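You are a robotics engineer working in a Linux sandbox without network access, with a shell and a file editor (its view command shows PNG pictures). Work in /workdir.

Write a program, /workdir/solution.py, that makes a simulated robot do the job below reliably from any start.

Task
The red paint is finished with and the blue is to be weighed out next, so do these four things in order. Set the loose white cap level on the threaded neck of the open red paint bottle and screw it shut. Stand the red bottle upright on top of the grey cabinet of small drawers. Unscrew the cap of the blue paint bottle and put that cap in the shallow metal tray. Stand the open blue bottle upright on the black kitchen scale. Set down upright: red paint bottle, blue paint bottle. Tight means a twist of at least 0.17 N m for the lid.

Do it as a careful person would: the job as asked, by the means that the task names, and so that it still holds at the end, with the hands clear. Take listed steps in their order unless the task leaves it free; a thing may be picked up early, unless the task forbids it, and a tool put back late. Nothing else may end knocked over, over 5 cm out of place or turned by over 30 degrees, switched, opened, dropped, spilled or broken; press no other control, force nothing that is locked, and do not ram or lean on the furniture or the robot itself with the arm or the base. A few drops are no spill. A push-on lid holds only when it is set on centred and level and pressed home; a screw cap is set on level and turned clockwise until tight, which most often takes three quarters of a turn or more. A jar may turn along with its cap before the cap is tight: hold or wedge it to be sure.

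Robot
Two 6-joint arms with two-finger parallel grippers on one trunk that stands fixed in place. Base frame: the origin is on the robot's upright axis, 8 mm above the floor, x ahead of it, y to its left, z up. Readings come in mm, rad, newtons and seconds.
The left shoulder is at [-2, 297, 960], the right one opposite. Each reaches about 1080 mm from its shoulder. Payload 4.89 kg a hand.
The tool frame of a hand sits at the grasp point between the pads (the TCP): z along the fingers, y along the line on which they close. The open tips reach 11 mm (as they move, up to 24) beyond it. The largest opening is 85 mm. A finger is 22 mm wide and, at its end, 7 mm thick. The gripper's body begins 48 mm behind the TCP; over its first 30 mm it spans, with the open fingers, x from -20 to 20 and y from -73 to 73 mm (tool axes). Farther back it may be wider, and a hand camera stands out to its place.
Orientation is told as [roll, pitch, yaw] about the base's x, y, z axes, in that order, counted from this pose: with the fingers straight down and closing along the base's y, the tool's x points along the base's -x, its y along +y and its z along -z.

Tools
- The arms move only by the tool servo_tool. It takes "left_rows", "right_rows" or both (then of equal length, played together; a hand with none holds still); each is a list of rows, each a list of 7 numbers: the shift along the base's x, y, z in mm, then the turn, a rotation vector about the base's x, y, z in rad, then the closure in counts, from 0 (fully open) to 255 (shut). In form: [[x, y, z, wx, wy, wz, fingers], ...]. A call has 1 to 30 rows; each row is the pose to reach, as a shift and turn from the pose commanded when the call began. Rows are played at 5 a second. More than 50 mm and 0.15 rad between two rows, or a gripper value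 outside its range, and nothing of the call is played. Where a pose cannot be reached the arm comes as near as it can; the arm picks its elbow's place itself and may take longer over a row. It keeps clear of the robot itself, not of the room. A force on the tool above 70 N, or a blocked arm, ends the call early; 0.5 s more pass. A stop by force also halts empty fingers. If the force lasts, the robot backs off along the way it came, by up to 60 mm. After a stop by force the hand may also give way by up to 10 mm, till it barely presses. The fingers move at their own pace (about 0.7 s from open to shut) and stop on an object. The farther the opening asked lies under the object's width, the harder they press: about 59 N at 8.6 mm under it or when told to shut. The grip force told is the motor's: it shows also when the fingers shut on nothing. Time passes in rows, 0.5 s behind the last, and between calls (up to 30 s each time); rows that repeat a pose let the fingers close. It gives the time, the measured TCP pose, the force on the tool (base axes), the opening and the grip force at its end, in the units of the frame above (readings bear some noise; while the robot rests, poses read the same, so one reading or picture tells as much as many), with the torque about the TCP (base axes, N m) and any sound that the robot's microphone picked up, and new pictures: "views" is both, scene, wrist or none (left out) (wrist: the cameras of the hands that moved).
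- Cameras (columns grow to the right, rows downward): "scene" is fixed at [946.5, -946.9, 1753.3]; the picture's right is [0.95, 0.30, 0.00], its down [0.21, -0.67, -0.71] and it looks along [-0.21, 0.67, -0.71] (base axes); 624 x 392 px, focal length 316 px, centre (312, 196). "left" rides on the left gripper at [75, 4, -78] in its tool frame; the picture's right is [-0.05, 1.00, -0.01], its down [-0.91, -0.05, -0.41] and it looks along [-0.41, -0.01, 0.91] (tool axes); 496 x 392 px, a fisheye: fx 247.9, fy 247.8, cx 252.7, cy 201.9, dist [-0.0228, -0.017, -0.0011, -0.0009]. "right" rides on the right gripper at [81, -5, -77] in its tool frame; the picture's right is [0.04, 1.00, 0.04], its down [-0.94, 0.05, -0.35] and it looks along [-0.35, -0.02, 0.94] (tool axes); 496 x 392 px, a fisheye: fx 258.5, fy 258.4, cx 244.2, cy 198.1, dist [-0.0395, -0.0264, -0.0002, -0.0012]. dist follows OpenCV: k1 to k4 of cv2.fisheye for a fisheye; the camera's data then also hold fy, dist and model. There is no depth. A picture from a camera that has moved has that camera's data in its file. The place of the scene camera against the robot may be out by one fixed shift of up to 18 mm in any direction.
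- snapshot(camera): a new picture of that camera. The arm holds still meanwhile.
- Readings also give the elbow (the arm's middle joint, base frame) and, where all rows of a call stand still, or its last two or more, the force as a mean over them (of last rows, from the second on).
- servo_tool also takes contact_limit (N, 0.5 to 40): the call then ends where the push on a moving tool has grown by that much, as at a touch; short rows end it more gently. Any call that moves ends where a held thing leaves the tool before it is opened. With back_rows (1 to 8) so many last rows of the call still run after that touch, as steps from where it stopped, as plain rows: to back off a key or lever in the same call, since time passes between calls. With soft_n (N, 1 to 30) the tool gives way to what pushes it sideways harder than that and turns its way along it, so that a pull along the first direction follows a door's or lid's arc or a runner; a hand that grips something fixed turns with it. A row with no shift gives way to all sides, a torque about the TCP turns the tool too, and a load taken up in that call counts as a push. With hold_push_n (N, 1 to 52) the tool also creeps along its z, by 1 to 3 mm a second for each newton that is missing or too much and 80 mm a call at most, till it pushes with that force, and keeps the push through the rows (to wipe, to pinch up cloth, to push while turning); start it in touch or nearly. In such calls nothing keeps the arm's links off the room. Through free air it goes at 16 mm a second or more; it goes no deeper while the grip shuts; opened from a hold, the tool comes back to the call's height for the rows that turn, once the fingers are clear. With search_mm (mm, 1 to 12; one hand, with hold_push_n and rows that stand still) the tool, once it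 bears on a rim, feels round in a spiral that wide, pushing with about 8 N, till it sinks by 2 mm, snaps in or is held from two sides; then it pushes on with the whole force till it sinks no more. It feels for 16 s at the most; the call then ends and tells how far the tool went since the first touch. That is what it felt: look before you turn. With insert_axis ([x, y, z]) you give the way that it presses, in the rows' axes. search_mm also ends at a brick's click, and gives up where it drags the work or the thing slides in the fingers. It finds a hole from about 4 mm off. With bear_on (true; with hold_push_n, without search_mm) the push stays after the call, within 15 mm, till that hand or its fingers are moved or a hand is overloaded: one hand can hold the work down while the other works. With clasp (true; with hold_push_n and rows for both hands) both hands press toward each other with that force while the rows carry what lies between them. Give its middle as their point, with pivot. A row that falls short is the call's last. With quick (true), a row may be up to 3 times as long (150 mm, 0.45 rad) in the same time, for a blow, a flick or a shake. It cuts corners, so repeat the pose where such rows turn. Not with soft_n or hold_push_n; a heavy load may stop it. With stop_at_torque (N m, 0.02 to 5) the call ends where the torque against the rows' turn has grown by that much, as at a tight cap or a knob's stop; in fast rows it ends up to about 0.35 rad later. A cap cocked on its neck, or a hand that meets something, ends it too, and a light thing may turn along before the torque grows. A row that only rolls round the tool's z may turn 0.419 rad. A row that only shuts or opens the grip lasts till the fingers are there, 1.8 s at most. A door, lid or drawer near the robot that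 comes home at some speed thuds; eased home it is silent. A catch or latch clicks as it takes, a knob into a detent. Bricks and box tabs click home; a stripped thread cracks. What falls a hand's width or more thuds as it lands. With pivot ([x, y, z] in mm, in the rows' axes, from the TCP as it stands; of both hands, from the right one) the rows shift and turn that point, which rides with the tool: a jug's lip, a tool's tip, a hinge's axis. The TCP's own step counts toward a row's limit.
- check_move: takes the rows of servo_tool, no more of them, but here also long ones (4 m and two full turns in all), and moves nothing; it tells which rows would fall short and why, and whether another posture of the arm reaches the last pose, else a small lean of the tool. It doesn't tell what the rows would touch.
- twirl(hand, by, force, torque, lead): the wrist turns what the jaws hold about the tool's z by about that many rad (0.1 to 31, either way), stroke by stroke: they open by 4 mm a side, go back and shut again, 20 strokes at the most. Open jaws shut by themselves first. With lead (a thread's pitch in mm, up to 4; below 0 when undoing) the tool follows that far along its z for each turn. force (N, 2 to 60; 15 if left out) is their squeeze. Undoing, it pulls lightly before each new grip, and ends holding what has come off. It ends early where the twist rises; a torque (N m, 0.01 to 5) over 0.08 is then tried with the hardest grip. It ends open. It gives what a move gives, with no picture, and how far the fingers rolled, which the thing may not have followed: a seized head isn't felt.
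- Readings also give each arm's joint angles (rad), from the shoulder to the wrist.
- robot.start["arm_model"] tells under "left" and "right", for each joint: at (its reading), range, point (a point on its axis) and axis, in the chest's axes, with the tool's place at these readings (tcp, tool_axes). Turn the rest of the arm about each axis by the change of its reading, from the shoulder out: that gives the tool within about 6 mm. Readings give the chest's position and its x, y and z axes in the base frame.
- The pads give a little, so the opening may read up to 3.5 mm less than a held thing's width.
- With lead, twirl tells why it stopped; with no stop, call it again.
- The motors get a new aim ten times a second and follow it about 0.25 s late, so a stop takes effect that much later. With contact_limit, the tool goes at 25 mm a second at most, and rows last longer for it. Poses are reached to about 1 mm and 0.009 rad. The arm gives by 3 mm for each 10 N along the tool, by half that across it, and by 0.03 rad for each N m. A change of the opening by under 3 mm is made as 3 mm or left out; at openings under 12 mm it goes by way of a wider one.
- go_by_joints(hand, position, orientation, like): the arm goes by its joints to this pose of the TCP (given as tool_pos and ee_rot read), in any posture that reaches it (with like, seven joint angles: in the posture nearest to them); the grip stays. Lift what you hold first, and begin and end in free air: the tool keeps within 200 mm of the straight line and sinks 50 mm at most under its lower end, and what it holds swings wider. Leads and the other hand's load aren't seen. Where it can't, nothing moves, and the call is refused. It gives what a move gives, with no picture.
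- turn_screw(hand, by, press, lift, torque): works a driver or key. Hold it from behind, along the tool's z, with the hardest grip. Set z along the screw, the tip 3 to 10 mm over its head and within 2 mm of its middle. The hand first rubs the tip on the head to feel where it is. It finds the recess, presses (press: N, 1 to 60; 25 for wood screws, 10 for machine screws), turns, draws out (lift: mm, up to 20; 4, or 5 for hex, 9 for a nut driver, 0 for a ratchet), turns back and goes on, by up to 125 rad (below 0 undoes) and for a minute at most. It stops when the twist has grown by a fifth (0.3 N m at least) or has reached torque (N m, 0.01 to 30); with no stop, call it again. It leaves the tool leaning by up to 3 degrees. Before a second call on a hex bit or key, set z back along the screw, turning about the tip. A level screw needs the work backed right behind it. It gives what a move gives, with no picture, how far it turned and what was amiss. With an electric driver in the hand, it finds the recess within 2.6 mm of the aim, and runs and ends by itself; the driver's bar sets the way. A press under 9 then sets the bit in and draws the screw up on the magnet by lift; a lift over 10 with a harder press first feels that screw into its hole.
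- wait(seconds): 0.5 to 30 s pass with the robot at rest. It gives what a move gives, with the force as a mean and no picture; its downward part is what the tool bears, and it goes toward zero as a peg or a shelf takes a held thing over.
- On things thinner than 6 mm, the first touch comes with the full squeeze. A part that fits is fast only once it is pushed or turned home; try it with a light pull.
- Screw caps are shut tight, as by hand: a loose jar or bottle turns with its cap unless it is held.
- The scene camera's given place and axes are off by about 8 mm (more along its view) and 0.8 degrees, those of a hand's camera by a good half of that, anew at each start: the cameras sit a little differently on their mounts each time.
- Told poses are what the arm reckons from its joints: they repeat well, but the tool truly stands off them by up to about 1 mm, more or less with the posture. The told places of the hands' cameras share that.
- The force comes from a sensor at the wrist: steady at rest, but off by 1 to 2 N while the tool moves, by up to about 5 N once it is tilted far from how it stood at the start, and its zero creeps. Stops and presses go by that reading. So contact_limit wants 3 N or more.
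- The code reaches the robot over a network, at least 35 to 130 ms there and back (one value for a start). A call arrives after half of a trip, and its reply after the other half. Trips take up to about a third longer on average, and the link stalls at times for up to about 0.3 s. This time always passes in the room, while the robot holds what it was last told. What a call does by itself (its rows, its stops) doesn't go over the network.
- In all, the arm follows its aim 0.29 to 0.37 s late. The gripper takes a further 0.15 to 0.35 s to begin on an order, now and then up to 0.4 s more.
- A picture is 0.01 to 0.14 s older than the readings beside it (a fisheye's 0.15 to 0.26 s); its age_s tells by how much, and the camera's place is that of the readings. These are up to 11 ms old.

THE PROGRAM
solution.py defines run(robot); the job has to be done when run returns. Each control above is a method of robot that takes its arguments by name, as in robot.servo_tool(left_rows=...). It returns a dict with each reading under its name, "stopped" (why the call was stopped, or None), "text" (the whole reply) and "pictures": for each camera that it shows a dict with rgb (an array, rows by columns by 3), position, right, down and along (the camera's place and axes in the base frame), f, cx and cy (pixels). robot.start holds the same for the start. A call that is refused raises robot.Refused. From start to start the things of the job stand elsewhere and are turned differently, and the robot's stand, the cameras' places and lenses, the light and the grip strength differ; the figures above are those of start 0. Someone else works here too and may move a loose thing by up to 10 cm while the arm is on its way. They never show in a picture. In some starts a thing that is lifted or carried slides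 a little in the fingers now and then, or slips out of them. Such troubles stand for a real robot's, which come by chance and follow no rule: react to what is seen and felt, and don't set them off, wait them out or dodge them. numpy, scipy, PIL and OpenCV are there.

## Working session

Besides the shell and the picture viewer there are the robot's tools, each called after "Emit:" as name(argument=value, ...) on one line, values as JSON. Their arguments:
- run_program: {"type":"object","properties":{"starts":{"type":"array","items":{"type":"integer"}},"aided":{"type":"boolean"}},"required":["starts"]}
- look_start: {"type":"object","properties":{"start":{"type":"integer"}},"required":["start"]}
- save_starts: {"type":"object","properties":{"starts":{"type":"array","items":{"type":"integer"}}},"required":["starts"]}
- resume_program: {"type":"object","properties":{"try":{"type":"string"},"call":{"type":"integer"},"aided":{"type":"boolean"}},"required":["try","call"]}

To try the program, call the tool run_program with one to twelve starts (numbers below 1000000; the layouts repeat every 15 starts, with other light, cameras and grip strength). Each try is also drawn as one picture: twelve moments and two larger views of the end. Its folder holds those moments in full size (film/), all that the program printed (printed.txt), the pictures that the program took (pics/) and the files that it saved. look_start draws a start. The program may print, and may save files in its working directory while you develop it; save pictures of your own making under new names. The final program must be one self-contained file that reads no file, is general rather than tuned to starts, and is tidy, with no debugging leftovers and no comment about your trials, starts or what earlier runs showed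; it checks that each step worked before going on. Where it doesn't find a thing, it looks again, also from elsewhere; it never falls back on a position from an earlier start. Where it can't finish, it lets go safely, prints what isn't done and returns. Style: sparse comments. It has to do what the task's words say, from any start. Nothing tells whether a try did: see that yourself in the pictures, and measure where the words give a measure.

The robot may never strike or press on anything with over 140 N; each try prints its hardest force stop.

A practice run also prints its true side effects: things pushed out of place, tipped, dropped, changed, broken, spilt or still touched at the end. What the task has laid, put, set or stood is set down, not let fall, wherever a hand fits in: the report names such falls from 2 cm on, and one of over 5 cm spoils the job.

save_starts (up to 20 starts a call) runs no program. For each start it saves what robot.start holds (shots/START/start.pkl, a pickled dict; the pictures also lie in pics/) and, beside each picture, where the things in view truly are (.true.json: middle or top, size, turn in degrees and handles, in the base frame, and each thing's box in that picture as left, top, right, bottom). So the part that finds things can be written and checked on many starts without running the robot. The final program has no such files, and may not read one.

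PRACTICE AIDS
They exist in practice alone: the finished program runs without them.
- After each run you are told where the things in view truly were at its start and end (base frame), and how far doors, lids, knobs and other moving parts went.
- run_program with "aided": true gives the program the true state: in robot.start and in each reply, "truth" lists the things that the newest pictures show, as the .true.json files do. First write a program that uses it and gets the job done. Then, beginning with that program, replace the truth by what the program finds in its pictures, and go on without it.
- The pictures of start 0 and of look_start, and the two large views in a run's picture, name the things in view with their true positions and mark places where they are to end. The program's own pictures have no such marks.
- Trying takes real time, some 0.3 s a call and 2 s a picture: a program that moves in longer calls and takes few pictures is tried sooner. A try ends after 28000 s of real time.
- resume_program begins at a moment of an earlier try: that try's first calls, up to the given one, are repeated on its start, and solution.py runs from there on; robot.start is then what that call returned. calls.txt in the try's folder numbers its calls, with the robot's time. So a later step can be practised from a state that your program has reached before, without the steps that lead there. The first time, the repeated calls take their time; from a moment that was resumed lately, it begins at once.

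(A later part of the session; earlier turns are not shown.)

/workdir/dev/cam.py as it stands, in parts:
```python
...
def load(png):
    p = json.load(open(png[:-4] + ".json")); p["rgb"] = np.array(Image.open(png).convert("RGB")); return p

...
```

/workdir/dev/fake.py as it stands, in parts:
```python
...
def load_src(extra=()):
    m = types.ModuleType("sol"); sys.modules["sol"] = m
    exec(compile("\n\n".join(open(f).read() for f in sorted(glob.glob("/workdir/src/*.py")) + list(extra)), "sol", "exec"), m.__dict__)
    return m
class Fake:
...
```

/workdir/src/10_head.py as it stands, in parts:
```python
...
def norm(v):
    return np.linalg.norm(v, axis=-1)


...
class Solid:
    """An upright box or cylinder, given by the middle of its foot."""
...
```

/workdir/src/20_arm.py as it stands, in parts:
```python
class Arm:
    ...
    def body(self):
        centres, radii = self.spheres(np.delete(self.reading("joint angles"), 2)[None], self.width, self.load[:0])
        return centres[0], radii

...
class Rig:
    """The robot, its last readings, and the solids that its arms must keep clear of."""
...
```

```bash
cd /workdir && cat src/10_head.py src/20_arm.py
```

```text
"""Cap the red paint and stand it on the cabinet; uncap the blue paint and stand it on the scale.

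One hand fetches, carries and turns; the other holds each bottle on the counter meanwhile.
A pose is [x, y, z, heading, lean, roll]: the fingers lean from straight down toward the
heading, and at roll 0 the hand's camera trails behind them. Units are mm, rad, N and N m.
"""
from dataclasses import dataclass, replace
from itertools import product

import cv2
import numpy as np
from scipy.optimize import least_squares, minimize
from scipy.spatial.transform import Rotation

UP = np.array([0.0, 0.0, 1.0])
DOWN = np.diag([-1.0, 1.0, -1.0])
FULL_OPENING = 85.3


class Trouble(Exception):
    """A step did not work out."""


def norm(v):
    return np.linalg.norm(v, axis=-1)


def wrap(angle):
    return (angle + np.pi) % (2 * np.pi) - np.pi


def level(angle):
    """Horizontal unit vectors."""
    return np.stack([np.cos(angle), np.sin(angle), np.zeros_like(angle)], -1)


def grid(*axes):
    return np.array(list(product(*axes)), float)


def tool_axes(pose):
    return Rotation.from_euler("ZYZ", np.asarray(pose)[..., 3:] * [1, -1, 1]).as_matrix() @ DOWN


def shifted(pose, shift):
    moved = np.array(pose, float)
    moved[..., :3] += shift
    return moved


def backed(pose, distance):
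    return shifted(pose, -distance * tool_axes(pose)[..., 2])


def poses_at(point, angles):
    return np.hstack([np.broadcast_to(point, (len(angles), 3)), angles])


def tip_reach(opening):
    return 24.0 - 13.0 * (opening / FULL_OPENING) ** 3


@dataclass
class Solid:
    """An upright box or cylinder, given by the middle of its foot."""
    foot: np.ndarray
    height: float
    half: tuple = (0.0, 0.0)
    yaw: float = 0.0
    radius: float = 0.0
    margin: float = 8.0

    @property
    def axes(self):
        return np.array([level(self.yaw), level(self.yaw + np.pi / 2), UP])

    def at(self, local):
        return self.foot + np.asarray(local) @ self.axes

    def local(self, points):
        return (points - self.foot) @ self.axes.T

    def outside(self, points):
        """Signed distance from the outline as seen from above."""
        d = np.abs(self.local(points)[..., :2]) - self.half
        return norm(np.maximum(d, 0)) + np.minimum(d.max(-1), 0) - self.radius

    def distance(self, points):
        side = self.outside(points)
        rise = np.abs(points[..., 2] - self.foot[2] - self.height / 2) - self.height / 2
        return np.hypot(np.maximum(side, 0), np.maximum(rise, 0)) + np.minimum(np.maximum(side, rise), 0)
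class Arm:
    """Kinematics, clearance and motion of one arm."""

    def __init__(self, rig, name):
        self.rig, self.name = rig, name
        start = rig.reply
        model = start["arm_model"][name]
        chest = np.array(start["chest position"])
        points, axes = np.array(model["point"]) + chest, np.array(model["axis"])
        self.base, self.sign = points[0], axes[0][2]
        self.limits = np.delete(model["range"], 2, 0)
        self.offsets = (points[[1, 3, 5]] - self.base) @ axes[1]
        self.upper = norm(np.cross(points[3] - points[1], axes[1]))
        self.fore = norm(np.cross(points[4] - points[3], axes[1]))
        wrist = points[5] + axes[5] * ((points[6] - points[5]) @ axes[5])
        self.link, self.hand = norm(wrist - points[5]), norm(model["tcp"] + chest - wrist)
        self.aim, self.aim_axes = self.position, self.axes
        self.camera = (start["pictures"][name]["position"] - self.aim) @ self.axes
        self.gaze = start["pictures"][name]["along"] @ self.axes
        self.pose = np.r_[self.aim, np.arctan2(-self.axes[1, 0], -self.axes[0, 0]), 0, 0]
        self.flipped = False
        self.opening = FULL_OPENING
        self.load = np.zeros((0, 4))

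    def reading(self, what):
        return np.array(self.rig.reply[f"{self.name}_{what}"], float)

    @property
    def position(self):
        return self.reading("tool_pos")

    @property
    def axes(self):
        return Rotation.from_euler("xyz", self.reading("ee_rot")).as_matrix() @ DOWN

    @property
    def width(self):
        return float(self.reading("grip_width"))

    def solve(self, poses, flipped=None):
        """Joint angles for these poses, and how far each pose stays from the arm's limits."""
        axes = tool_axes(poses)
        wrist = poses[:, :3] - axes[:, :, 2] * self.hand - self.base
        out = np.sqrt(np.maximum(norm(wrist[:, :2]) ** 2 - self.offsets[2] ** 2, 1))
        swing = np.arctan2(wrist[:, 1], wrist[:, 0]) - np.arctan2(self.offsets[2], out)
        m = Rotation.from_rotvec(-swing[:, None] * UP).as_matrix() @ axes @ DOWN
        pitch = np.arctan2(m[:, 0, 2], m[:, 2, 2])
        sway = -np.arcsin(np.clip(m[:, 1, 2], -1, 1))
        spin = np.arctan2(m[:, 1, 0], m[:, 1, 1])
        if self.flipped if flipped is None else flipped:
            pitch, sway, spin = pitch + np.pi, np.pi - sway, spin + np.pi
        r, h = out - self.link * np.cos(pitch), wrist[:, 2] + self.link * np.sin(pitch)
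        bend = (r * r + h * h - self.upper ** 2 - self.fore ** 2) / (2 * self.upper * self.fore)
        elbow = np.arccos(np.clip(bend, -1, 1))
        lift = np.arctan2(r, h) - np.arctan2(self.fore * np.sin(elbow), self.upper + self.fore * np.cos(elbow))
        middle = self.limits[3].mean()
        q = np.stack([wrap(self.sign * swing), lift, elbow, wrap(lift + elbow - pitch - middle) + middle,
                      wrap(np.pi / 2 - self.sign * sway), wrap(-self.sign * spin)], -1)
        spare = np.minimum(q - self.limits[:, 0], self.limits[:, 1] - q) - [0.1, 0.1, 0.12, 0.1, 0.1, 0.04]
        return q, np.min([spare.min(-1), np.abs(np.cos(sway)) - 0.3, (out - 130) / 200], axis=0)

    def hand_spheres(self, opening):
        tip, y = tip_reach(opening), opening / 2
        finger = [(x, y + dy, tip - dz, r) for x in (-6, 6)
                  for dy, dz, r in ((5, 6, 6), (7, 14, 7), (8, 25, 8), (12, 38, 10))]
        finger += [(0, y + 20, tip - 46, 14), (0, 50, -66, 23), (0, 17, -70, 22)]
        body = [(0, 0, -112, 39), (0, 0, -150, 41), (0, 0, -195, 41), (-42, 0, -90, 23),
                (*(self.camera - 11 * self.gaze), 25), (50, 0, -105, 16)]
        return np.vstack([finger, np.multiply(finger, [1, -1, 1, 1]), body])

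    def link_spheres(self, q):
        """Spheres round the links, from the base out, and the tool's place and axes."""
        swing = self.sign * q[:, 0]
        out, side = level(swing), level(swing + np.pi / 2)

        def along(angle):
            return out * np.sin(angle)[:, None] + UP * np.cos(angle)[:, None]

        upper, fore = self.upper * along(q[:, 1]), self.fore * along(q[:, 1] + q[:, 2])
        pitch = q[:, 1] + q[:, 2] - q[:, 3]
        link = self.link * along(pitch + np.pi / 2)
        turn = np.stack([pitch, self.sign * (np.pi / 2 - q[:, 4]), -self.sign * q[:, 5]], -1)
        axes = (Rotation.from_rotvec(swing[:, None] * UP) * Rotation.from_euler("YXZ", turn)).as_matrix() @ DOWN
        shoulder, elbow, end = (self.base + side * offset for offset in self.offsets)
        elbow, end = elbow + upper, end + upper + fore
        spheres = [(self.base + 0 * out, 68), (self.base + 0 * out - 90 * UP, 70)]
        spheres += [(shoulder + upper * k, r) for k, r in ((0, 70), (.2, 50), (.4, 48), (.6, 48), (.8, 50), (1, 70))]
        spheres += [(elbow + fore * k, r) for k, r in ((0, 68), (.2, 45), (.35, 42), (.5, 42), (.65, 42), (.8, 42), (1, 52))]
        spheres += [((elbow + fore + end) / 2, 44), (end, 54), (end + link / 2, 44), (end + link, 54)]
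        centres = np.stack([centre for centre, _ in spheres], 1)
        return centres, np.array([r for _, r in spheres], float), end + link + axes[:, :, 2] * self.hand, axes

    def spheres(self, q, opening, load):
        centres, radii, tcp, axes = self.link_spheres(q)
        hand = np.vstack([self.hand_spheres(opening), load])
        return np.concatenate([centres, tcp[:, None] + hand[:, :3] @ axes.transpose(0, 2, 1)], 1), np.r_[radii, hand[:, 3]]

    def body(self):
        centres, radii = self.spheres(np.delete(self.reading("joint angles"), 2)[None], self.width, self.load[:0])
        return centres[0], radii

    def joint_clearance(self, q, ignore=(), opening=None, load=None, others=None):
        centres, radii = self.spheres(q, max(self.opening, self.width) if opening is None else opening,
                                      self.load if load is None else load)
        gap = np.full(len(q), np.inf)
        for name, solid in self.rig.solids.items():
            if name not in ignore:
                gap = np.minimum(gap, (solid.distance(centres[:, 3:]) - radii[3:]).min(1) - solid.margin)
        own = norm(centres[:, 18:, None] - centres[:, None, :7]) - radii[18:, None] - radii[:7]
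        gap = np.minimum(gap, own.min((1, 2)) - 10)
        for centre, radius in zip(*(others or self.rig.partner(self).body())):
            gap = np.minimum(gap, (norm(centres - centre) - radii).min(1) - radius - 3)
        return gap

    def clearance(self, poses, flipped=None, **conditions):
        """Room to spare at each pose; far below zero where it is out of reach."""
        q, spare = self.solve(poses, flipped)
        gap = np.where(spare > 0, 6 + 120 * spare, -1000)
        if (spare > 0).any():
            gap[spare > 0] = np.minimum(gap[spare > 0], self.joint_clearance(q[spare > 0], **conditions))
        return gap

    def effort(self, poses):
        now = np.delete(self.reading("joint angles"), 2)
        return np.abs(self.solve(poses)[0] - now) @ [1, 1, 1, 0.5, 0.5, 0.3]

    @staticmethod
    def sample(stops, step):
        path = [stops[0][None]]
        for a, b in zip(stops, stops[1:]):
            turn = np.hypot(abs(b[3] - a[3]) + abs(b[5] - a[5]), b[4] - a[4])
            count = max(1, int(np.ceil(max(norm(b[:3] - a[:3]), 330 * turn) / step)))
            path.append(np.linspace(a, b, count + 1)[1:])
        return np.vstack(path)

    def route(self, goal, **conditions):
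        """The cheapest clear way to the goal: straight, over the top, or round by the robot's side."""
        start, ways = self.pose, []
        for turns in (0, -1, 1):
            end = np.array(goal, float)
            end[3] = start[3] + wrap(end[3] - start[3]) + 2 * np.pi * turns
            spin = self.solve(self.sample([start, end], 40))[0][:, 5]
            if turns and abs(end[3] - start[3]) > 6.2:
                continue
            penalty = 1000 * (np.abs(np.diff(spin)).max() > 3)
            ways.append((penalty, [start, end]))
            home = self.base + level(np.arctan2(*((start + end)[:2] / 2 - self.base[:2])[::-1])) * 480
            for rise in (25, 70, 130, 200, 300):
                top = max(min(start[2], end[2]) + rise, start[2], end[2])
                a, b = shifted(start, UP * (top - start[2])), shifted(end, UP * (top - end[2]))
                ways.append((penalty, [start, a, b, end]))
                for pull in (0.5, 1.0):
                    mid = (a + b) / 2
                    mid[:2] += pull * (home[:2] - mid[:2])
                    ways += [(penalty, [start, a, mid, b, end]), (penalty, [start, mid, end]),
                             (penalty, [start, a, mid, end]), (penalty, [start, mid, b, end])]
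        paths = [self.sample(stops, 14) for _, stops in ways]
        floor = self.clearance(np.array([start, goal]), **conditions)
        best, best_cost = None, np.inf
        for cost, i in sorted((penalty + len(path), i) for i, ((penalty, _), path) in enumerate(zip(ways, paths))):
            if cost >= best_cost:
                break
            q, spare = self.solve(paths[i])
            if spare[1:].min() <= min(0, spare[0] - 0.01) or np.abs(np.diff(q, axis=0)).max() > 0.45:
                continue
            gap = self.joint_clearance(q, **conditions)
            steps = np.arange(len(q))
            wanted = np.minimum(25, np.minimum(floor[0] + 4 * steps, floor[1] + 4 * steps[::-1]))
            cost += 2 * max(0, (wanted - gap).max())
            if (gap >= np.minimum(0, max(floor[0], -30) - 2 + steps // 2)).all() and cost < best_cost:
                best, best_cost = ways[i][1], cost
        return best

    def play(self, poses, **options):
        """Send one call's worth of poses and keep track of the commanded pose."""
        poses = np.array(poses)
        axes = tool_axes(poses)
        turns = Rotation.from_matrix(axes @ self.aim_axes.T).as_rotvec()
        closure = np.full((len(poses), 1), np.clip(255 * (1 - self.opening / FULL_OPENING), 0, 255))
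        rows = np.hstack([poses[:, :3] - self.aim, turns, closure])
        stopped = self.rig.call("servo_tool", **{self.name + "_rows": rows.tolist()}, **options)["stopped"]
        self.pose, self.aim, self.aim_axes = poses[-1], poses[-1, :3], axes[-1]
        if stopped or "hold_push_n" in options or norm(self.position - self.aim) > 4:
            misses = norm(poses[:, :3] - self.position) + 100 * norm((axes - self.axes).reshape(-1, 9))
            self.pose = poses[misses.argmin()]
            self.resync()
        return stopped

    def resync(self):
        self.aim, self.aim_axes = self.position, self.axes
        error = Rotation.from_matrix(tool_axes(self.pose).T @ self.axes).as_rotvec()
        self.pose = np.r_[self.aim, self.pose[3:]]
        if abs(error[2]) > 0.02:
            self.pose[5 if self.pose[4] else 3] -= error[2]

    def follow(self, stops, step=32, **options):
        """Go through the stops with an eased start and end; returns why it was cut short, if it was."""
        fine = self.sample([self.pose] + [b for a, b in zip([self.pose] + stops, stops) if norm(b - a) > 1e-6], step / 4)
        last = len(fine) - 1
        marks = [min(1, last)]
        while marks[-1] < last:
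            marks.append(marks[-1] + min(4, len(marks) + 1, (last - marks[-1] + 1) // 2))
        for part in np.array_split(fine[marks], -(-len(marks) // 26)):
            stopped = self.play(part, **options)
            if stopped:
                return stopped
        return None

    def line(self, goal, step=20, **options):
        goal = np.array(goal, float)
        goal[3] = self.pose[3] + wrap(goal[3] - self.pose[3])
        stopped = self.follow([goal], step, **options)
        if stopped or norm(self.position - goal[:3]) > 6:
            raise Trouble(f"the {self.name} hand was stopped: {stopped}")

    def travel(self, goal, step=32, **conditions):
        stops = self.route(goal, **conditions)
        if stops is None:
            raise Trouble(f"no clear way for the {self.name} hand")
        stopped = self.follow(stops[1:], step)
        if stopped or norm(self.position - goal[:3]) > 6:
            raise Trouble(f"the {self.name} hand was stopped: {stopped}")

    def feel(self, shift, force=4):
        """Creep along the shift; True if something was touched."""
        count = int(np.clip(norm(shift) / 1.5, 2, 30))
        stopped = self.play(np.linspace(self.pose, shifted(self.pose, shift), count + 1)[1:], contact_limit=force)
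        if stopped and "force on the tool changed" not in stopped:
            raise Trouble(f"the {self.name} hand was stopped: {stopped}")
        return bool(stopped)

    def grip(self, opening):
        self.opening = opening
        self.play([self.pose])
        return self.width

    def flip_to(self, pose):
        """Swing the wrist over into its other posture."""
        q = self.solve(pose[None], flipped=True)[0][0]
        angles = Rotation.from_matrix(tool_axes(pose) @ DOWN).as_euler("xyz")
        self.rig.call("go_by_joints", hand=self.name, position=pose[:3].tolist(), orientation=angles.tolist(),
                      like=np.insert(q, 2, 0).tolist())
        if np.abs(np.delete(self.reading("joint angles"), 2) - q).max() > 0.1:
            raise Trouble(f"the {self.name} wrist did not swing over")
        self.flipped, self.pose, self.aim, self.aim_axes = True, pose, pose[:3], tool_axes(pose)


class Rig:
    """The robot, its last readings, and the solids that its arms must keep clear of."""

    def __init__(self, robot):
        self.robot, self.reply = robot, robot.start
        self.arms = {name: Arm(self, name) for name in ("left", "right")}
        self.solids = {"shelf": Solid(np.array([40.0, 0, 750]), 50, (140, 550), margin=10),
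                       "mast": Solid(np.array([-60.0, 0, 800]), 900, radius=30, margin=10)}

    def partner(self, arm):
        return next(other for other in self.arms.values() if other is not arm)

    def call(self, tool, **arguments):
        try:
            reply = getattr(self.robot, tool)(**arguments)
        except self.robot.Refused as refusal:
            raise Trouble(f"{tool} was refused: {refusal}") from None
        self.reply = {**self.reply, **reply}
        return reply
```

```bash
cd /workdir && cat dev/cam.py dev/fake.py dev/collect.py dev/mont.py
```

```text
import numpy as np, cv2, json, pickle, glob, os
from PIL import Image

class View:
    def __init__(self, pic):
        self.rgb = np.asarray(pic["rgb"], np.float32)
        self.pos = np.array(pic["position"], float)
        self.axes = np.array([pic["right"], pic["down"], pic["along"]], float)
        self.f = np.array([pic["f"], pic.get("fy", pic["f"])])
        self.c = np.array([pic["cx"], pic["cy"]])
        self.dist = np.array(pic["dist"]) if pic.get("model") == "fisheye" else None
    def project(self, pts):
        v = (np.asarray(pts, float) - self.pos) @ self.axes.T
        if self.dist is None:
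            return self.c + self.f * v[..., :2] / np.maximum(v[..., 2:], 1e-6)
        r = np.linalg.norm(v[..., :2], axis=-1, keepdims=True) + 1e-9
        t = np.arctan2(r, v[..., 2:])
        k = self.dist
        t2 = np.minimum(t, 1.3) ** 2
        return self.c + self.f * v[..., :2] / r * t * (1 + t2 * (k[0] + t2 * (k[1] + t2 * (k[2] + t2 * k[3]))))
    def ray(self, px):
        m = (np.asarray(px, float) - self.c) / self.f
        if self.dist is None:
            v = np.concatenate([m, np.ones_like(m[..., :1])], -1)
        else:
            td = np.linalg.norm(m, axis=-1, keepdims=True) + 1e-9
            t, k = td, self.dist
            for _ in range(10):
                t2 = np.minimum(t, 1.3) ** 2
                t = td / (1 + t2 * (k[0] + t2 * (k[1] + t2 * (k[2] + t2 * k[3]))))
            v = np.concatenate([m / td * np.sin(t), np.cos(t)], -1)
        v = v @ self.axes
        return v / np.linalg.norm(v, axis=-1, keepdims=True)
    def on_plane(self, px, z):
        v = self.ray(px)
        return self.pos + v * (z - self.pos[2]) / v[..., 2:]
    def sample(self, pts, img=None):
        px = self.project(pts).astype(np.float32)
        return cv2.remap(self.rgb if img is None else img, px[..., 0], px[..., 1], cv2.INTER_CUBIC)

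def load(png):
    p = json.load(open(png[:-4] + ".json")); p["rgb"] = np.array(Image.open(png).convert("RGB")); return p

def truth(s):
    T = {}
    for c in ["scene", "left", "right"]:
        for t in json.load(open(f"/workdir/shots/{s}/pics/000_{c}.true.json"))["things"]: T[t["name"]] = t
    return T

def cabframe(T):
    c = T["small parts cabinet top"]; a = np.radians(c["yaw"])
    u = np.array([np.cos(a), np.sin(a), 0]); v = np.array([-np.sin(a), np.cos(a), 0])
    return np.array(c["top"]) - [0, 0, 300], u, v
import sys, pickle, glob, types, importlib.util, numpy as np
sys.path.insert(0,'/workdir/dev')
def load_src(extra=()):
    m = types.ModuleType("sol"); sys.modules["sol"] = m
    exec(compile("\n\n".join(open(f).read() for f in sorted(glob.glob("/workdir/src/*.py")) + list(extra)), "sol", "exec"), m.__dict__)
    return m
class Fake:
    class Refused(Exception): pass
    def __init__(self, start): self.start = start
np.set_printoptions(precision=2, suppress=True, linewidth=200)
import pickle

def look_poses(arm, point, distance, headings, leans):
    angles = grid(headings, leans, [0])
    poses = poses_at(point, angles)
    axes = tool_axes(poses)
    out = []
    for sight in (arm.gaze, UP):
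        out.append(shifted(poses, -axes @ (arm.camera + distance * sight)))
    return np.vstack(out)

def run(robot):
    rig = Rig(robot)
    L, R = rig.arms["left"], rig.arms["right"]
    T = {t["name"]: t for t in robot.start["truth"]}
    top = T["small parts cabinet top"]
    cab = Solid(np.array(top["top"]) - 300 * UP, 300, (200, 88), np.radians(top["yaw"]), margin=12)
    rig.solids.update(cabinet=cab, counter=Solid(cab.at([250, -122, -800]), 800, (500, 212), cab.yaw, margin=0),
                      wall=Solid(cab.at([0, 590, -800]), 3000, (3000, 500), cab.yaw, margin=25),
                      clutter=Solid(cab.at([250, -122, 0]), 105, (500, 212), cab.yaw, margin=5))
    shots = []
    def shot(tag, name="right"):
        arm = rig.arms[name]
        arm.play([arm.pose], views="wrist")
        r = rig.reply
        for t in r["truth"]:
            T[t["name"] + ("" if t["name"] != "lid" else str(int(t["centre"][2] > cab.foot[2] + 50)))] = t
        shots.append(dict(tag=tag, name=name, pic=r["pictures"][name], reply={k: v for k, v in r.items() if k not in ("pictures", "truth", "text")}))
    def visit(poses, cost, tag):
        gap = R.clearance(poses)
        cost = cost + np.maximum(0, 50 - gap) / 30
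        for i in np.argsort(cost):
            if gap[i] > 5:
                try:
                    R.travel(poses[i]); shot(tag); return
                except Trouble as e:
                    print(tag, e)
        print(tag, "NO VIEW")
    L.travel(np.array([330, 250, 1300, 0, 0, 0.0]))
    wall = cab.yaw + np.pi / 2
    def view(point, distance, tag, heading=wall):
        poses = look_poses(R, point, distance, np.arange(-3.1, 3.1, 0.26), [-0.3, 0, 0.25, 0.5, 0.75])
        cam = poses[:, :3] + tool_axes(poses) @ R.camera
        steep = norm((cam - point)[:, :2]) / distance
        visit(poses, 2 * steep + 0.5 * np.abs(wrap(poses[:, 3] - heading)) + 0.1 * R.effort(poses), tag)
    for u in (-60, 260, 580):
        view(cab.at([u, -230, 0]), 450, f"survey{u}")
    view(np.array(T["scrap tray"]["centre"]), 280, "tray", heading=cab.yaw + 0.7)
    for c in ("red", "blue"):
        p = np.array(T[c + " paint bottle"]["centre"]) + 17 * UP
        poses = backed(poses_at(p, grid(np.arange(-3.1, 3.1, 0.26), [0.3, 0.45], [0])), 110)
        visit(poses, 0.3 * R.effort(poses), c)
    cap = np.array(T["lid0"]["centre"]) if "lid0" in T else cab.at([-80, -250, 8])
    for h, lean, z in ((-1.4, 0, 200), (0, 0.4, 170), (1.4, 0, 200), (0.3, 0, 140)):
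        poses = backed(poses_at(cap, grid(wall + h + np.arange(-1, 1.1, 0.1), [lean], [0])), z)
        visit(poses, np.abs(poses[:, 3] - wall - h), "cap")
    
    if False:
        R.travel(np.array([560, -200, 1150, 0.785, 0, 0]))
        L.flip_to(np.array([380, 20, 1200, -0.88, 1.5, np.pi]))
        R.travel(np.array([520, -150, 1130, 0.69, 0, 0])); shot("side", "left")
        R.travel(np.array([520, -150, 1130, -0.88, 0, 0])); shot("side", "left")
    pickle.dump(dict(start=robot.start, shots=shots, truth=T), open("data.pkl", "wb"))
import sys
from PIL import Image
out, cols, scale = sys.argv[1], int(sys.argv[2]), float(sys.argv[3])
ims=[Image.open(f).convert('RGB') for f in sys.argv[4:]]
ims=[i.resize((int(i.width*scale),int(i.height*scale)),Image.BICUBIC) for i in ims]
w,h=max(i.width for i in ims),max(i.height for i in ims)
W=Image.new('RGB',(w*cols,h*((len(ims)+cols-1)//cols)))
for k,i in enumerate(ims): W.paste(i,(k%cols*w,k//cols*h))
W.save(out)
```

```bash
cd /workdir && python3 dev/mont.py tmp/m.png 3 0.9 $(for s in 0 1 2 3 4 5 6 7 8 9 10 11; do echo shots/$s/pics/000_scene.png; done) && cat shots/0/pics/000_scene.true.json | head -c 3000
```

```text
{"time_s": 0.0, "things": [{"name": "red paint bottle", "centre": [566.0, 84.0, 841.0], "size": [36.0, 36.0, 98.0], "yaw": -4.0, "tilt": 0, "foot_top_z": [792.0, 890.0], "box": [295, 155, 304, 175]}, {"name": "small parts cabinet top", "top": [756.0, 82.0, 1092.0], "size": [388.0, 148.0], "yaw": -45.0}, {"name": "blue paint bottle", "centre": [616.0, -92.0, 841.0], "size": [36.0, 36.0, 98.0], "yaw": -23.0, "tilt": 0, "foot_top_z": [792.0, 890.0], "box": [293, 187, 302, 204]}, {"name": "scrap tray", "centre": [1093.0, -483.0, 803.0], "size": [120.0, 85.0, 22.0], "yaw": -165.0, "tilt": 0, "foot_top_z": [792.0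, 814.0], "box": [381, 303, 425, 334]}, {"name": "kitchen scale pan", "top": [883.0, -303.0, 810.0], "size": [146.0, 140.0], "yaw": 38.0}, {"name": "top left small parts cabinet drawer", "centre": [650.0, 181.0, 1040.0], "handles": [[591.0, 122.0, 1056.0]], "moves": "slides", "axis": [-0.71, -0.71, 0.0], "now": 0.0, "shut_open": [0.0, 125.0], "box": [303, 110, 314, 132]}, {"name": "top second small parts cabinet drawer", "centre": [718.0, 113.0, 1040.0], "handles": [[660.0, 54.0, 1056.0]], "moves": "slides", "axis": [-0.71, -0.71, 0.0], "now": 0.0, "shut_open": [0.0, 125.0], "box": [313, 121, 326, 144]}]}
```

View /workdir/tmp/m.png

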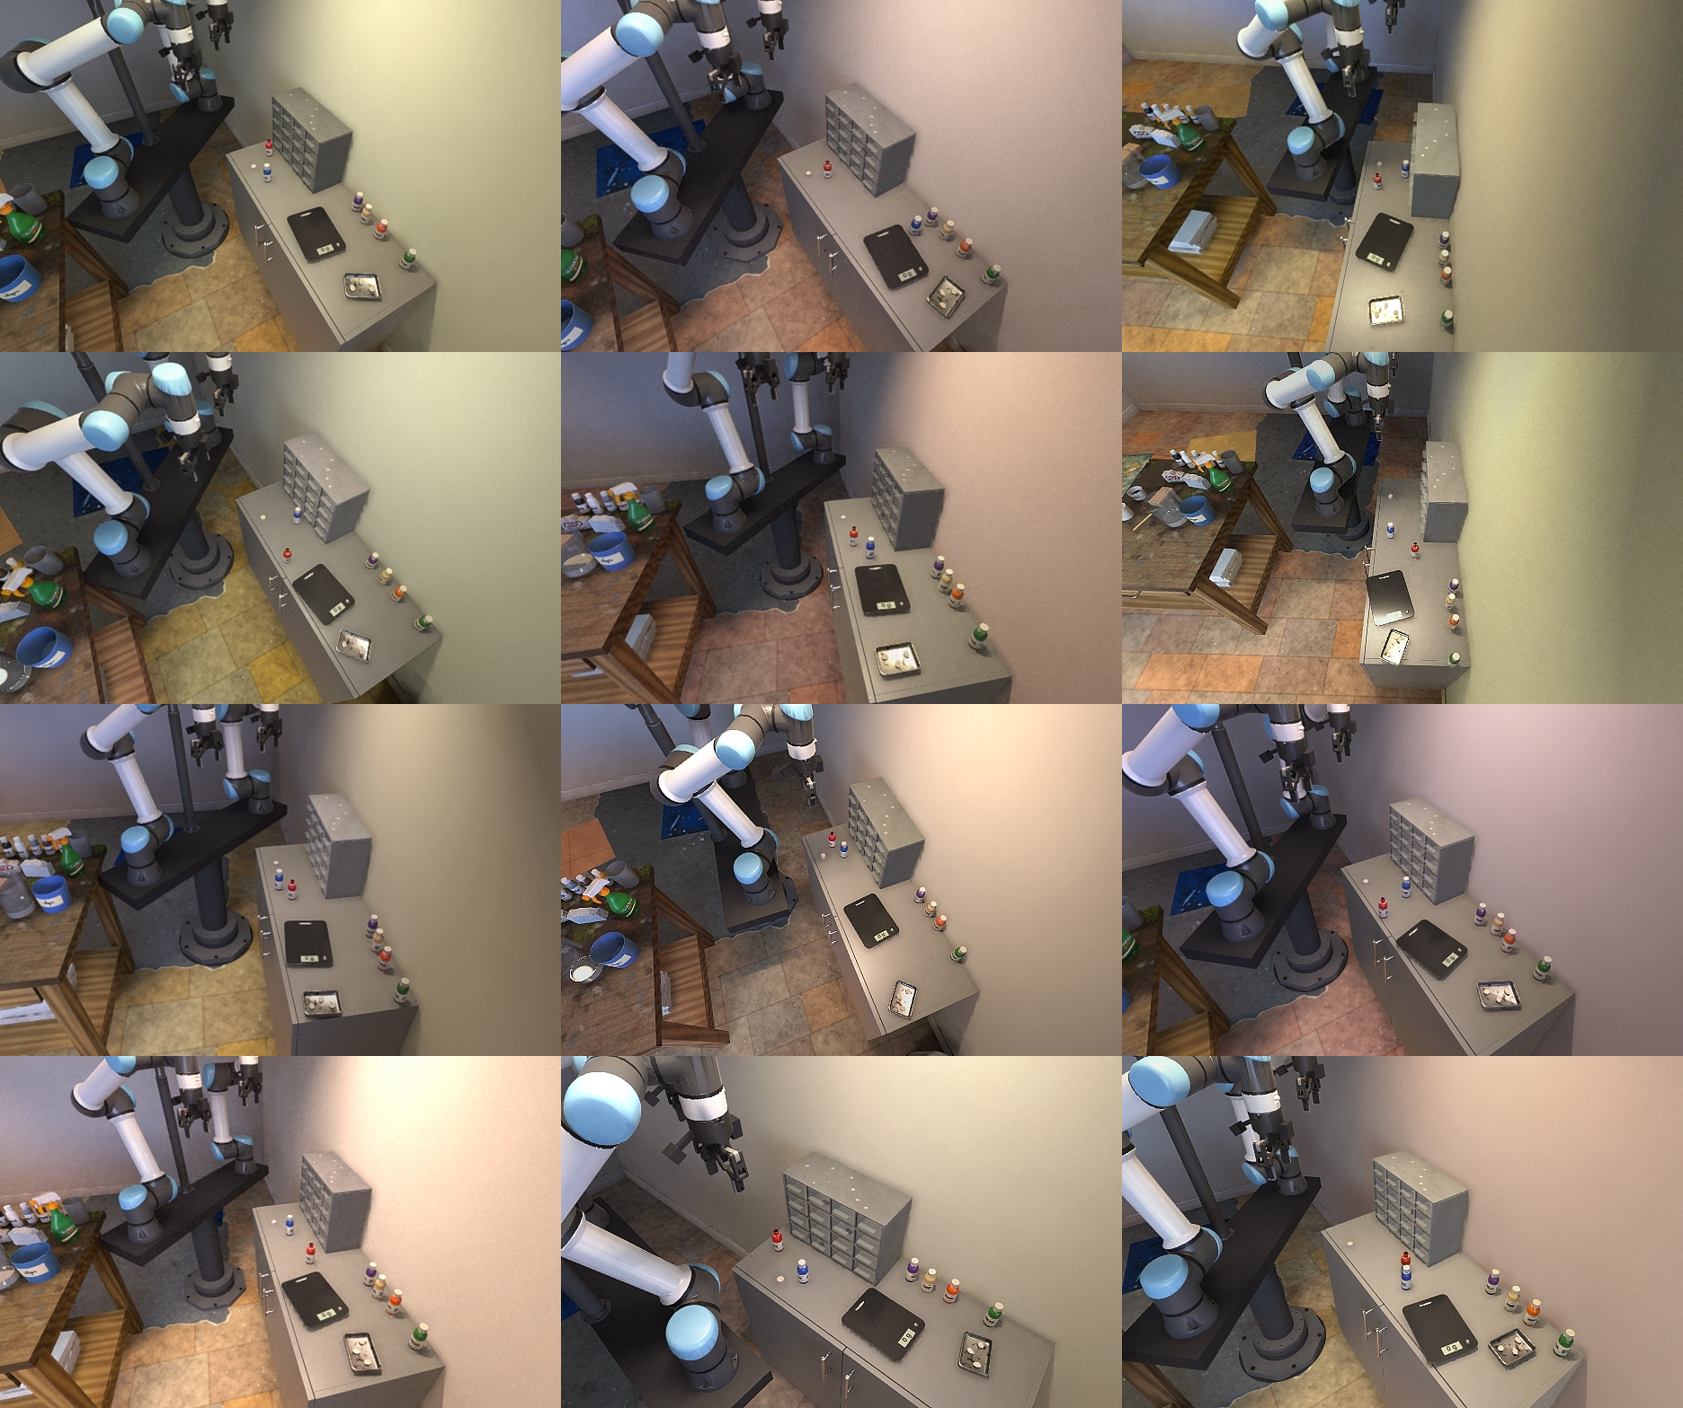

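```bash
cd /workdir && cat > dev/data.py <<'EOF'
import pickle, glob, re, numpy as np
from PIL import Image
def datasets():
    out = {}
    for f in sorted(glob.glob("/workdir/runs/00[89]_start*/data.pkl")):
        out[int(re.search(r"start(\d+)", f).group(1))] = pickle.load(open(f, "rb"))
    return dict(sorted(out.items()))
def mont(ims, out, cols, scale=1.0):
    ims = [Image.fromarray(np.clip(np.asarray(i), 0, 255).astype(np.uint8)) for i in ims]
    ims = [i.resize((int(i.width*scale), int(i.height*scale)), Image.BICUBIC) for i in ims]
    w, h = max(i.width for i in ims), max(i.height for i in ims)
    W = Image.new('RGB', (w*cols, h*((len(ims)+cols-1)//cols)))
    for k, i in enumerate(ims): W.paste(i, (k % cols*w, k//cols*h))
    W.save(out)
EOF
python3 - <<'EOF'
import sys; sys.path.insert(0,'dev')
from data import *
D=datasets()
d=D[4]
print([s['tag'] for s in d['shots']])
print(d['start']['pictures']['right'].keys())
for k,v in d['truth'].items(): print(k, {a:b for a,b in v.items() if a not in('name','box')})
mont([d['start']['pictures'][c]['rgb'] for c in ('left','right')]+[s['pic']['rgb'] for s in d['shots']], 'tmp/m.png', 4, 0.9)
EOF
```

```text
['survey-60', 'survey260', 'survey580', 'tray', 'red', 'blue', 'cap', 'cap', 'cap', 'cap']
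dict_keys(['position', 'right', 'down', 'along', 'f', 'cx', 'cy', 'fy', 'dist', 'model', 'age_s', 'rgb'])
red paint bottle {'centre': [651.0, -259.0, 846.0], 'size': [36.0, 36.0, 98.0], 'yaw': 7.0, 'tilt': 0, 'foot_top_z': [797.0, 895.0]}
small parts cabinet top {'top': [761.0, -9.0, 1097.0], 'size': [388.0, 148.0], 'yaw': -50.0}
blue paint bottle {'centre': [745.0, -294.0, 846.0], 'size': [36.0, 36.0, 98.0], 'yaw': -69.0, 'tilt': 0, 'foot_top_z': [797.0, 895.0]}
scrap tray {'centre': [1002.0, -655.0, 808.0], 'size': [120.0, 85.0, 22.0], 'yaw': 39.0, 'tilt': 0, 'foot_top_z': [797.0, 819.0]}
kitchen scale pan {'top': [844.0, -416.0, 815.0], 'size': [146.0, 140.0], 'yaw': 36.0}
top left small parts cabinet drawer {'centre': [665.0, 100.0, 1045.0], 'handles': [[601.0, 48.0, 1060.0]], 'moves': 'slides', 'axis': [-0.77, -0.64, 0.0], 'now': 0.0, 'shut_open': [0.0, 125.0]}
model brick {'centre': [760.0, -85.0, 959.0], 'size': [24.0, 12.0, 8.0], 'yaw': 117.0, 'tilt': 0, 'foot_top_z': [955.0, 963.0]}
top second small parts cabinet drawer {'centre': [726.0, 26.0, 1045.0], 'handles': [[663.0, -27.0, 1060.0]], 'moves': 'slides', 'axis': [-0.77, -0.64, 0.0], 'now': 0.0, 'shut_open': [0.0, 125.0]}
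top third small parts cabinet drawer {'centre': [788.0, -49.0, 1045.0], 'handles': [[724.0, -102.0, 1060.0]], 'moves': 'slides', 'axis': [-0.77, -0.64, 0.0], 'now': 0.0, 'shut_open': [0.0, 125.0]}
second second small parts cabinet drawer {'centre': [726.0, 26.0, 972.0], 'handles': [[663.0, -27.0, 987.0]], 'moves': 'slides', 'axis': [-0.77, -0.64, 0.0], 'now': 0.0, 'shut_open': [0.0, 125.0]}
second left small parts cabinet drawer {'centre': [665.0, 100.0, 972.0], 'handles': [[601.0, 48.0, 987.0]], 'moves': 'slides', 'axis': [-0.77, -0.64, 0.0], 'now': -0.0, 'shut_open': [0.0, 125.0]}
second third small parts cabinet drawer {'centre': [788.0, -49.0, 972.0], 'handles': [[724.0, -102.0, 987.0]], 'moves': 'slides', 'axis': [-0.77, -0.64, 0.0], 'now': 0.0, 'shut_open': [0.0, 125.0]}
top right small parts cabinet drawer {'centre': [850.0, -124.0, 1045.0], 'handles': [[786.0, -177.0, 1060.0]], 'moves': 'slides', 'axis': [-0.77, -0.64, 0.0], 'now': 0.0, 'shut_open': [0.0, 125.0]}
third second small parts cabinet drawer {'centre': [726.0, 26.0, 899.0], 'handles': [[663.0, -27.0, 914.0]], 'moves': 'slides', 'axis': [-0.77, -0.64, 0.0], 'now': 0.0, 'shut_open': [0.0, 125.0]}
third left small parts cabinet drawer {'centre': [665.0, 100.0, 899.0], 'handles': [[601.0, 48.0, 914.0]], 'moves': 'slides', 'axis': [-0.77, -0.64, 0.0], 'now': 0.0, 'shut_open': [0.0, 125.0]}
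second right small parts cabinet drawer {'centre': [850.0, -124.0, 972.0], 'handles': [[786.0, -177.0, 987.0]], 'moves': 'slides', 'axis': [-0.77, -0.64, 0.0], 'now': 0.0, 'shut_open': [0.0, 125.0]}
lid1 {'centre': [745.0, -294.0, 891.0], 'size': [24.0, 24.0, 16.0], 'yaw': -69.0, 'tilt': 0, 'foot_top_z': [883.0, 899.0]}
third right small parts cabinet drawer {'centre': [850.0, -124.0, 899.0], 'handles': [[786.0, -177.0, 914.0]], 'moves': 'slides', 'axis': [-0.77, -0.64, 0.0], 'now': 0.0, 'shut_open': [0.0, 125.0]}
foam offcut {'centre': [1023.0, -627.0, 807.0], 'size': [21.0, 16.0, 11.0], 'yaw': 136.0, 'tilt': 0, 'foot_top_z': [801.0, 812.0]}
kitchen scale tare button {'centre': [949.0, -468.0, 816.0], 'handles': [[949.0, -468.0, 818.0]], 'moves': 'slides', 'axis': [0.0, 0.0, -1.0], 'now': -0.0, 'shut_open': [0.0, 2.0]}
kitchen scale {'centre': [854.0, -431.0, 806.0], 'size': [170.0, 220.0, 18.0], 'yaw': 36.0, 'tilt': 0, 'foot_top_z': [797.0, 815.0]}
green paint bottle {'centre': [1195.0, -488.0, 846.0], 'size': [36.0, 36.0, 98.0], 'yaw': -61.0, 'tilt': 0, 'foot_top_z': [797.0, 895.0]}
orange paint bottle {'centre': [1105.0, -368.0, 846.0], 'size': [36.0, 36.0, 98.0], 'yaw': -53.0, 'tilt': 0, 'foot_top_z': [797.0, 895.0]}
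sand paint bottle {'centre': [1058.0, -319.0, 846.0], 'size': [36.0, 36.0, 98.0], 'yaw': -2.0, 'tilt': 0, 'foot_top_z': [797.0, 895.0]}
third third small parts cabinet drawer {'centre': [788.0, -49.0, 899.0], 'handles': [[724.0, -102.0, 914.0]], 'moves': 'slides', 'axis': [-0.77, -0.64, 0.0], 'now': 0.0, 'shut_open': [0.0, 125.0]}
bottom right small parts cabinet drawer {'centre': [850.0, -124.0, 826.0], 'handles': [[786.0, -177.0, 841.0]], 'moves': 'slides', 'axis': [-0.77, -0.64, 0.0], 'now': 0.0, 'shut_open': [0.0, 125.0]}
lid0 {'centre': [519.0, -118.0, 805.0], 'size': [24.0, 24.0, 16.0], 'yaw': 52.0, 'tilt': 0, 'foot_top_z': [797.0, 813.0]}
model rebar {'centre': [645.0, 109.0, 957.0], 'size': [78.0, 13.0, 6.0], 'yaw': 46.0, 'tilt': 0, 'foot_top_z': [954.0, 959.0]}
rubble stone {'centre': [635.0, 64.0, 815.0], 'size': [23.0, 16.0, 12.0], 'yaw': 49.0, 'tilt': 0, 'foot_top_z': [809.0, 821.0]}
bottom second small parts cabinet drawer {'centre': [726.0, 26.0, 826.0], 'handles': [[663.0, -27.0, 841.0]], 'moves': 'slides', 'axis': [-0.77, -0.64, 0.0], 'now': 0.0, 'shut_open': [0.0, 125.0]}
```

View /workdir/tmp/m.png

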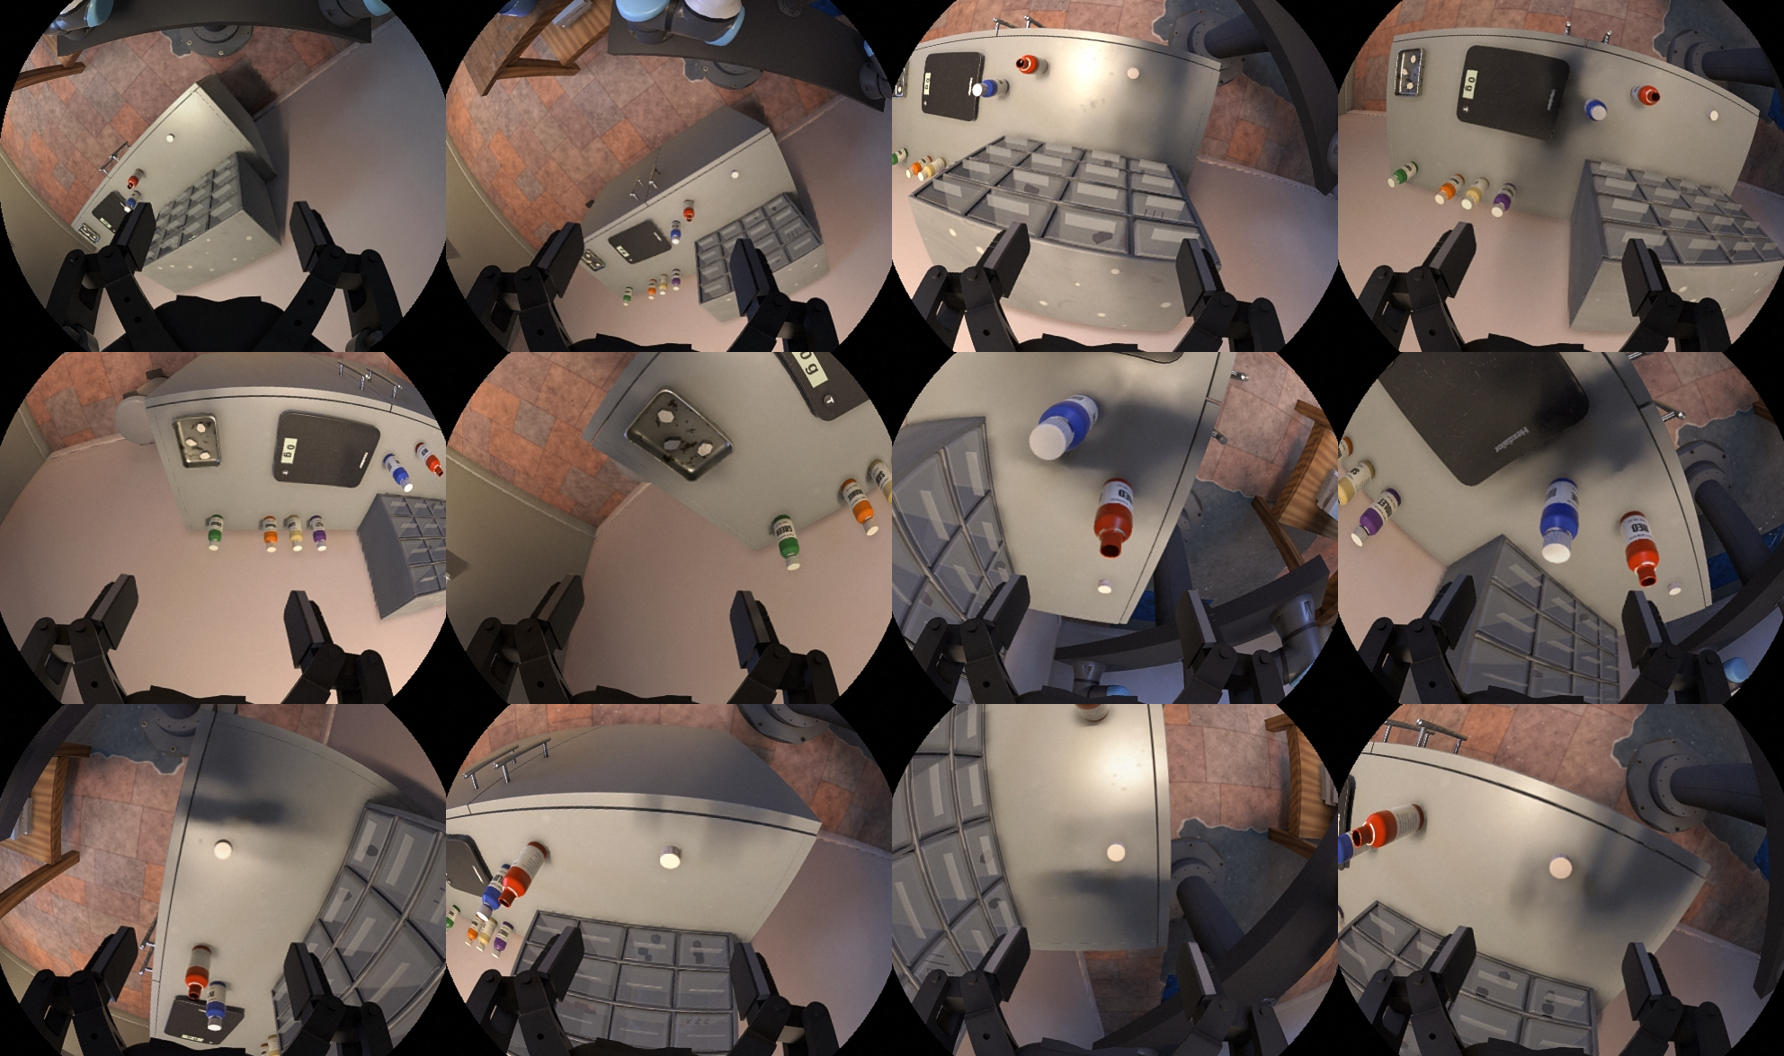

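```bash
cd /workdir && cat > src/30_view.py <<'EOF'
class View:
    """One picture with its camera. The mount is a correction to the camera's told place."""

    def __init__(self, picture, bodies, mount):
        self.rgb = np.asarray(picture["rgb"], np.float32)
        self.told = np.array([picture[key] for key in ("position", "right", "down", "along")], float)
        self.focal = np.array([picture["f"], picture.get("fy", picture["f"])])
        self.centre = np.array([picture["cx"], picture["cy"]])
        self.lens = np.r_[picture["dist"][::-1], 1] if picture.get("model") == "fisheye" else None
        self.mount = mount
        self.depth = self.free_depth(bodies)

    @property
    def position(self):
        return self.told[0] + self.mount[:3] @ self.told[1:]

    @property
    def axes(self):
        return Rotation.from_rotvec(self.mount[3:]).as_matrix() @ self.told[1:]

    def project(self, points):
        v = (points - self.position) @ self.axes.T
        if self.lens is None:
            return self.centre + self.focal * v[..., :2] / np.maximum(v[..., 2:], 1e-3)
        r = np.hypot(v[..., :1], v[..., 1:2]) + 1e-9
        angle = np.arctan2(r, v[..., 2:])
        return self.centre + self.focal * v[..., :2] / r * angle * np.polyval(self.lens, np.minimum(angle, 1.3) ** 2)

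    def rays(self, pixels):
        m = (pixels - self.centre) / self.focal
        r = norm(m)[..., None] + 1e-9
        angle = np.arctan(r)
        for _ in range(0 if self.lens is None else 8):
            angle = r / np.polyval(self.lens, np.minimum(angle, 1.3) ** 2)
        return np.concatenate([m / r * np.sin(angle), np.cos(angle)], -1) @ self.axes

    def free_depth(self, bodies):
        """How far each pixel sees before the robot, or the rim of the lens, is in the way."""
        rows, columns = self.rgb.shape[:2]
        pixels = np.stack(np.meshgrid(np.arange(0, columns, 4), np.arange(0, rows, 4)), -1) + 1.5
        rays, depth = self.rays(pixels), np.full(pixels.shape[:2], 1e4, np.float32)
        for centre, radius in zip(*bodies):
            offset = centre - self.position
            if norm(offset) > radius + 25:
                ahead = rays @ offset
                hit = (ahead > 0) & (offset @ offset - ahead ** 2 < (radius + 2) ** 2)
                depth[hit] = np.minimum(depth[hit], ahead[hit])
        if self.lens is not None:
            depth[norm(pixels - self.centre) > 0.485 * columns] = 0
        return cv2.resize(depth, (columns, rows), interpolation=cv2.INTER_NEAREST)

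    def read(self, image, points):
        """The image's values at these points; NaN where they are out of sight."""
        pixels = self.project(points).reshape(-1, 2).astype(np.float32)
        count = len(pixels)
        pixels = np.resize(pixels, (-(-count // 1000), 1000, 2))
        values = cv2.remap(image, pixels, None, cv2.INTER_LINEAR, borderMode=cv2.BORDER_REPLICATE)
        values = values.reshape(-1, *image.shape[2:])[:count].reshape(points.shape[:-1] + image.shape[2:])
        depth = cv2.remap(self.depth, pixels, None, cv2.INTER_NEAREST).ravel()[:count]
        values[depth.reshape(points.shape[:-1]) < norm(points - self.position)] = np.nan
        return values
EOF
cat >> dev/data.py <<'EOF'
from fake import *
def views_of(S, d, mount=None):
    """(start views dict, list of (tag, view))"""
    rig = S.Rig(Fake(d["start"]))
    def bodies():
        b = [a.body() for a in rig.arms.values()]
        return np.vstack([x[0] for x in b]), np.concatenate([x[1] for x in b])
    mounts = {c: np.zeros(6) for c in ("scene", "left", "right")}
    if mount is not None: mounts["right"] = mount
    first = {c: S.View(d["start"]["pictures"][c], bodies(), mounts[c]) for c in mounts}
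    out = []
    for s in d.get("shots", []):
        rig.reply = {**rig.reply, **s["reply"]}
        out.append((s["tag"], S.View(s["pic"], bodies(), mounts[s["name"]])))
    return first, out
def true_cab(S, T):
    top = T["small parts cabinet top"]
    return S.Solid(np.array(top["top"]) - 300 * S.UP, 300, (200, 80), np.radians(top["yaw"]))
EOF
python3 - <<'EOF'
import sys; sys.path.insert(0,'dev')
from data import *
S=load_src(); D=datasets()
ims=[]
for s in (4,2):
    first,vs=views_of(S,D[s])
    for v in list(first.values())+[vs[1][1]]:
        im=v.rgb.copy(); im[v.depth<5000,1]+=70; ims.append(im)
mont(ims,'tmp/m.png',4,0.7)
EOF
```

```text
(no output)
```

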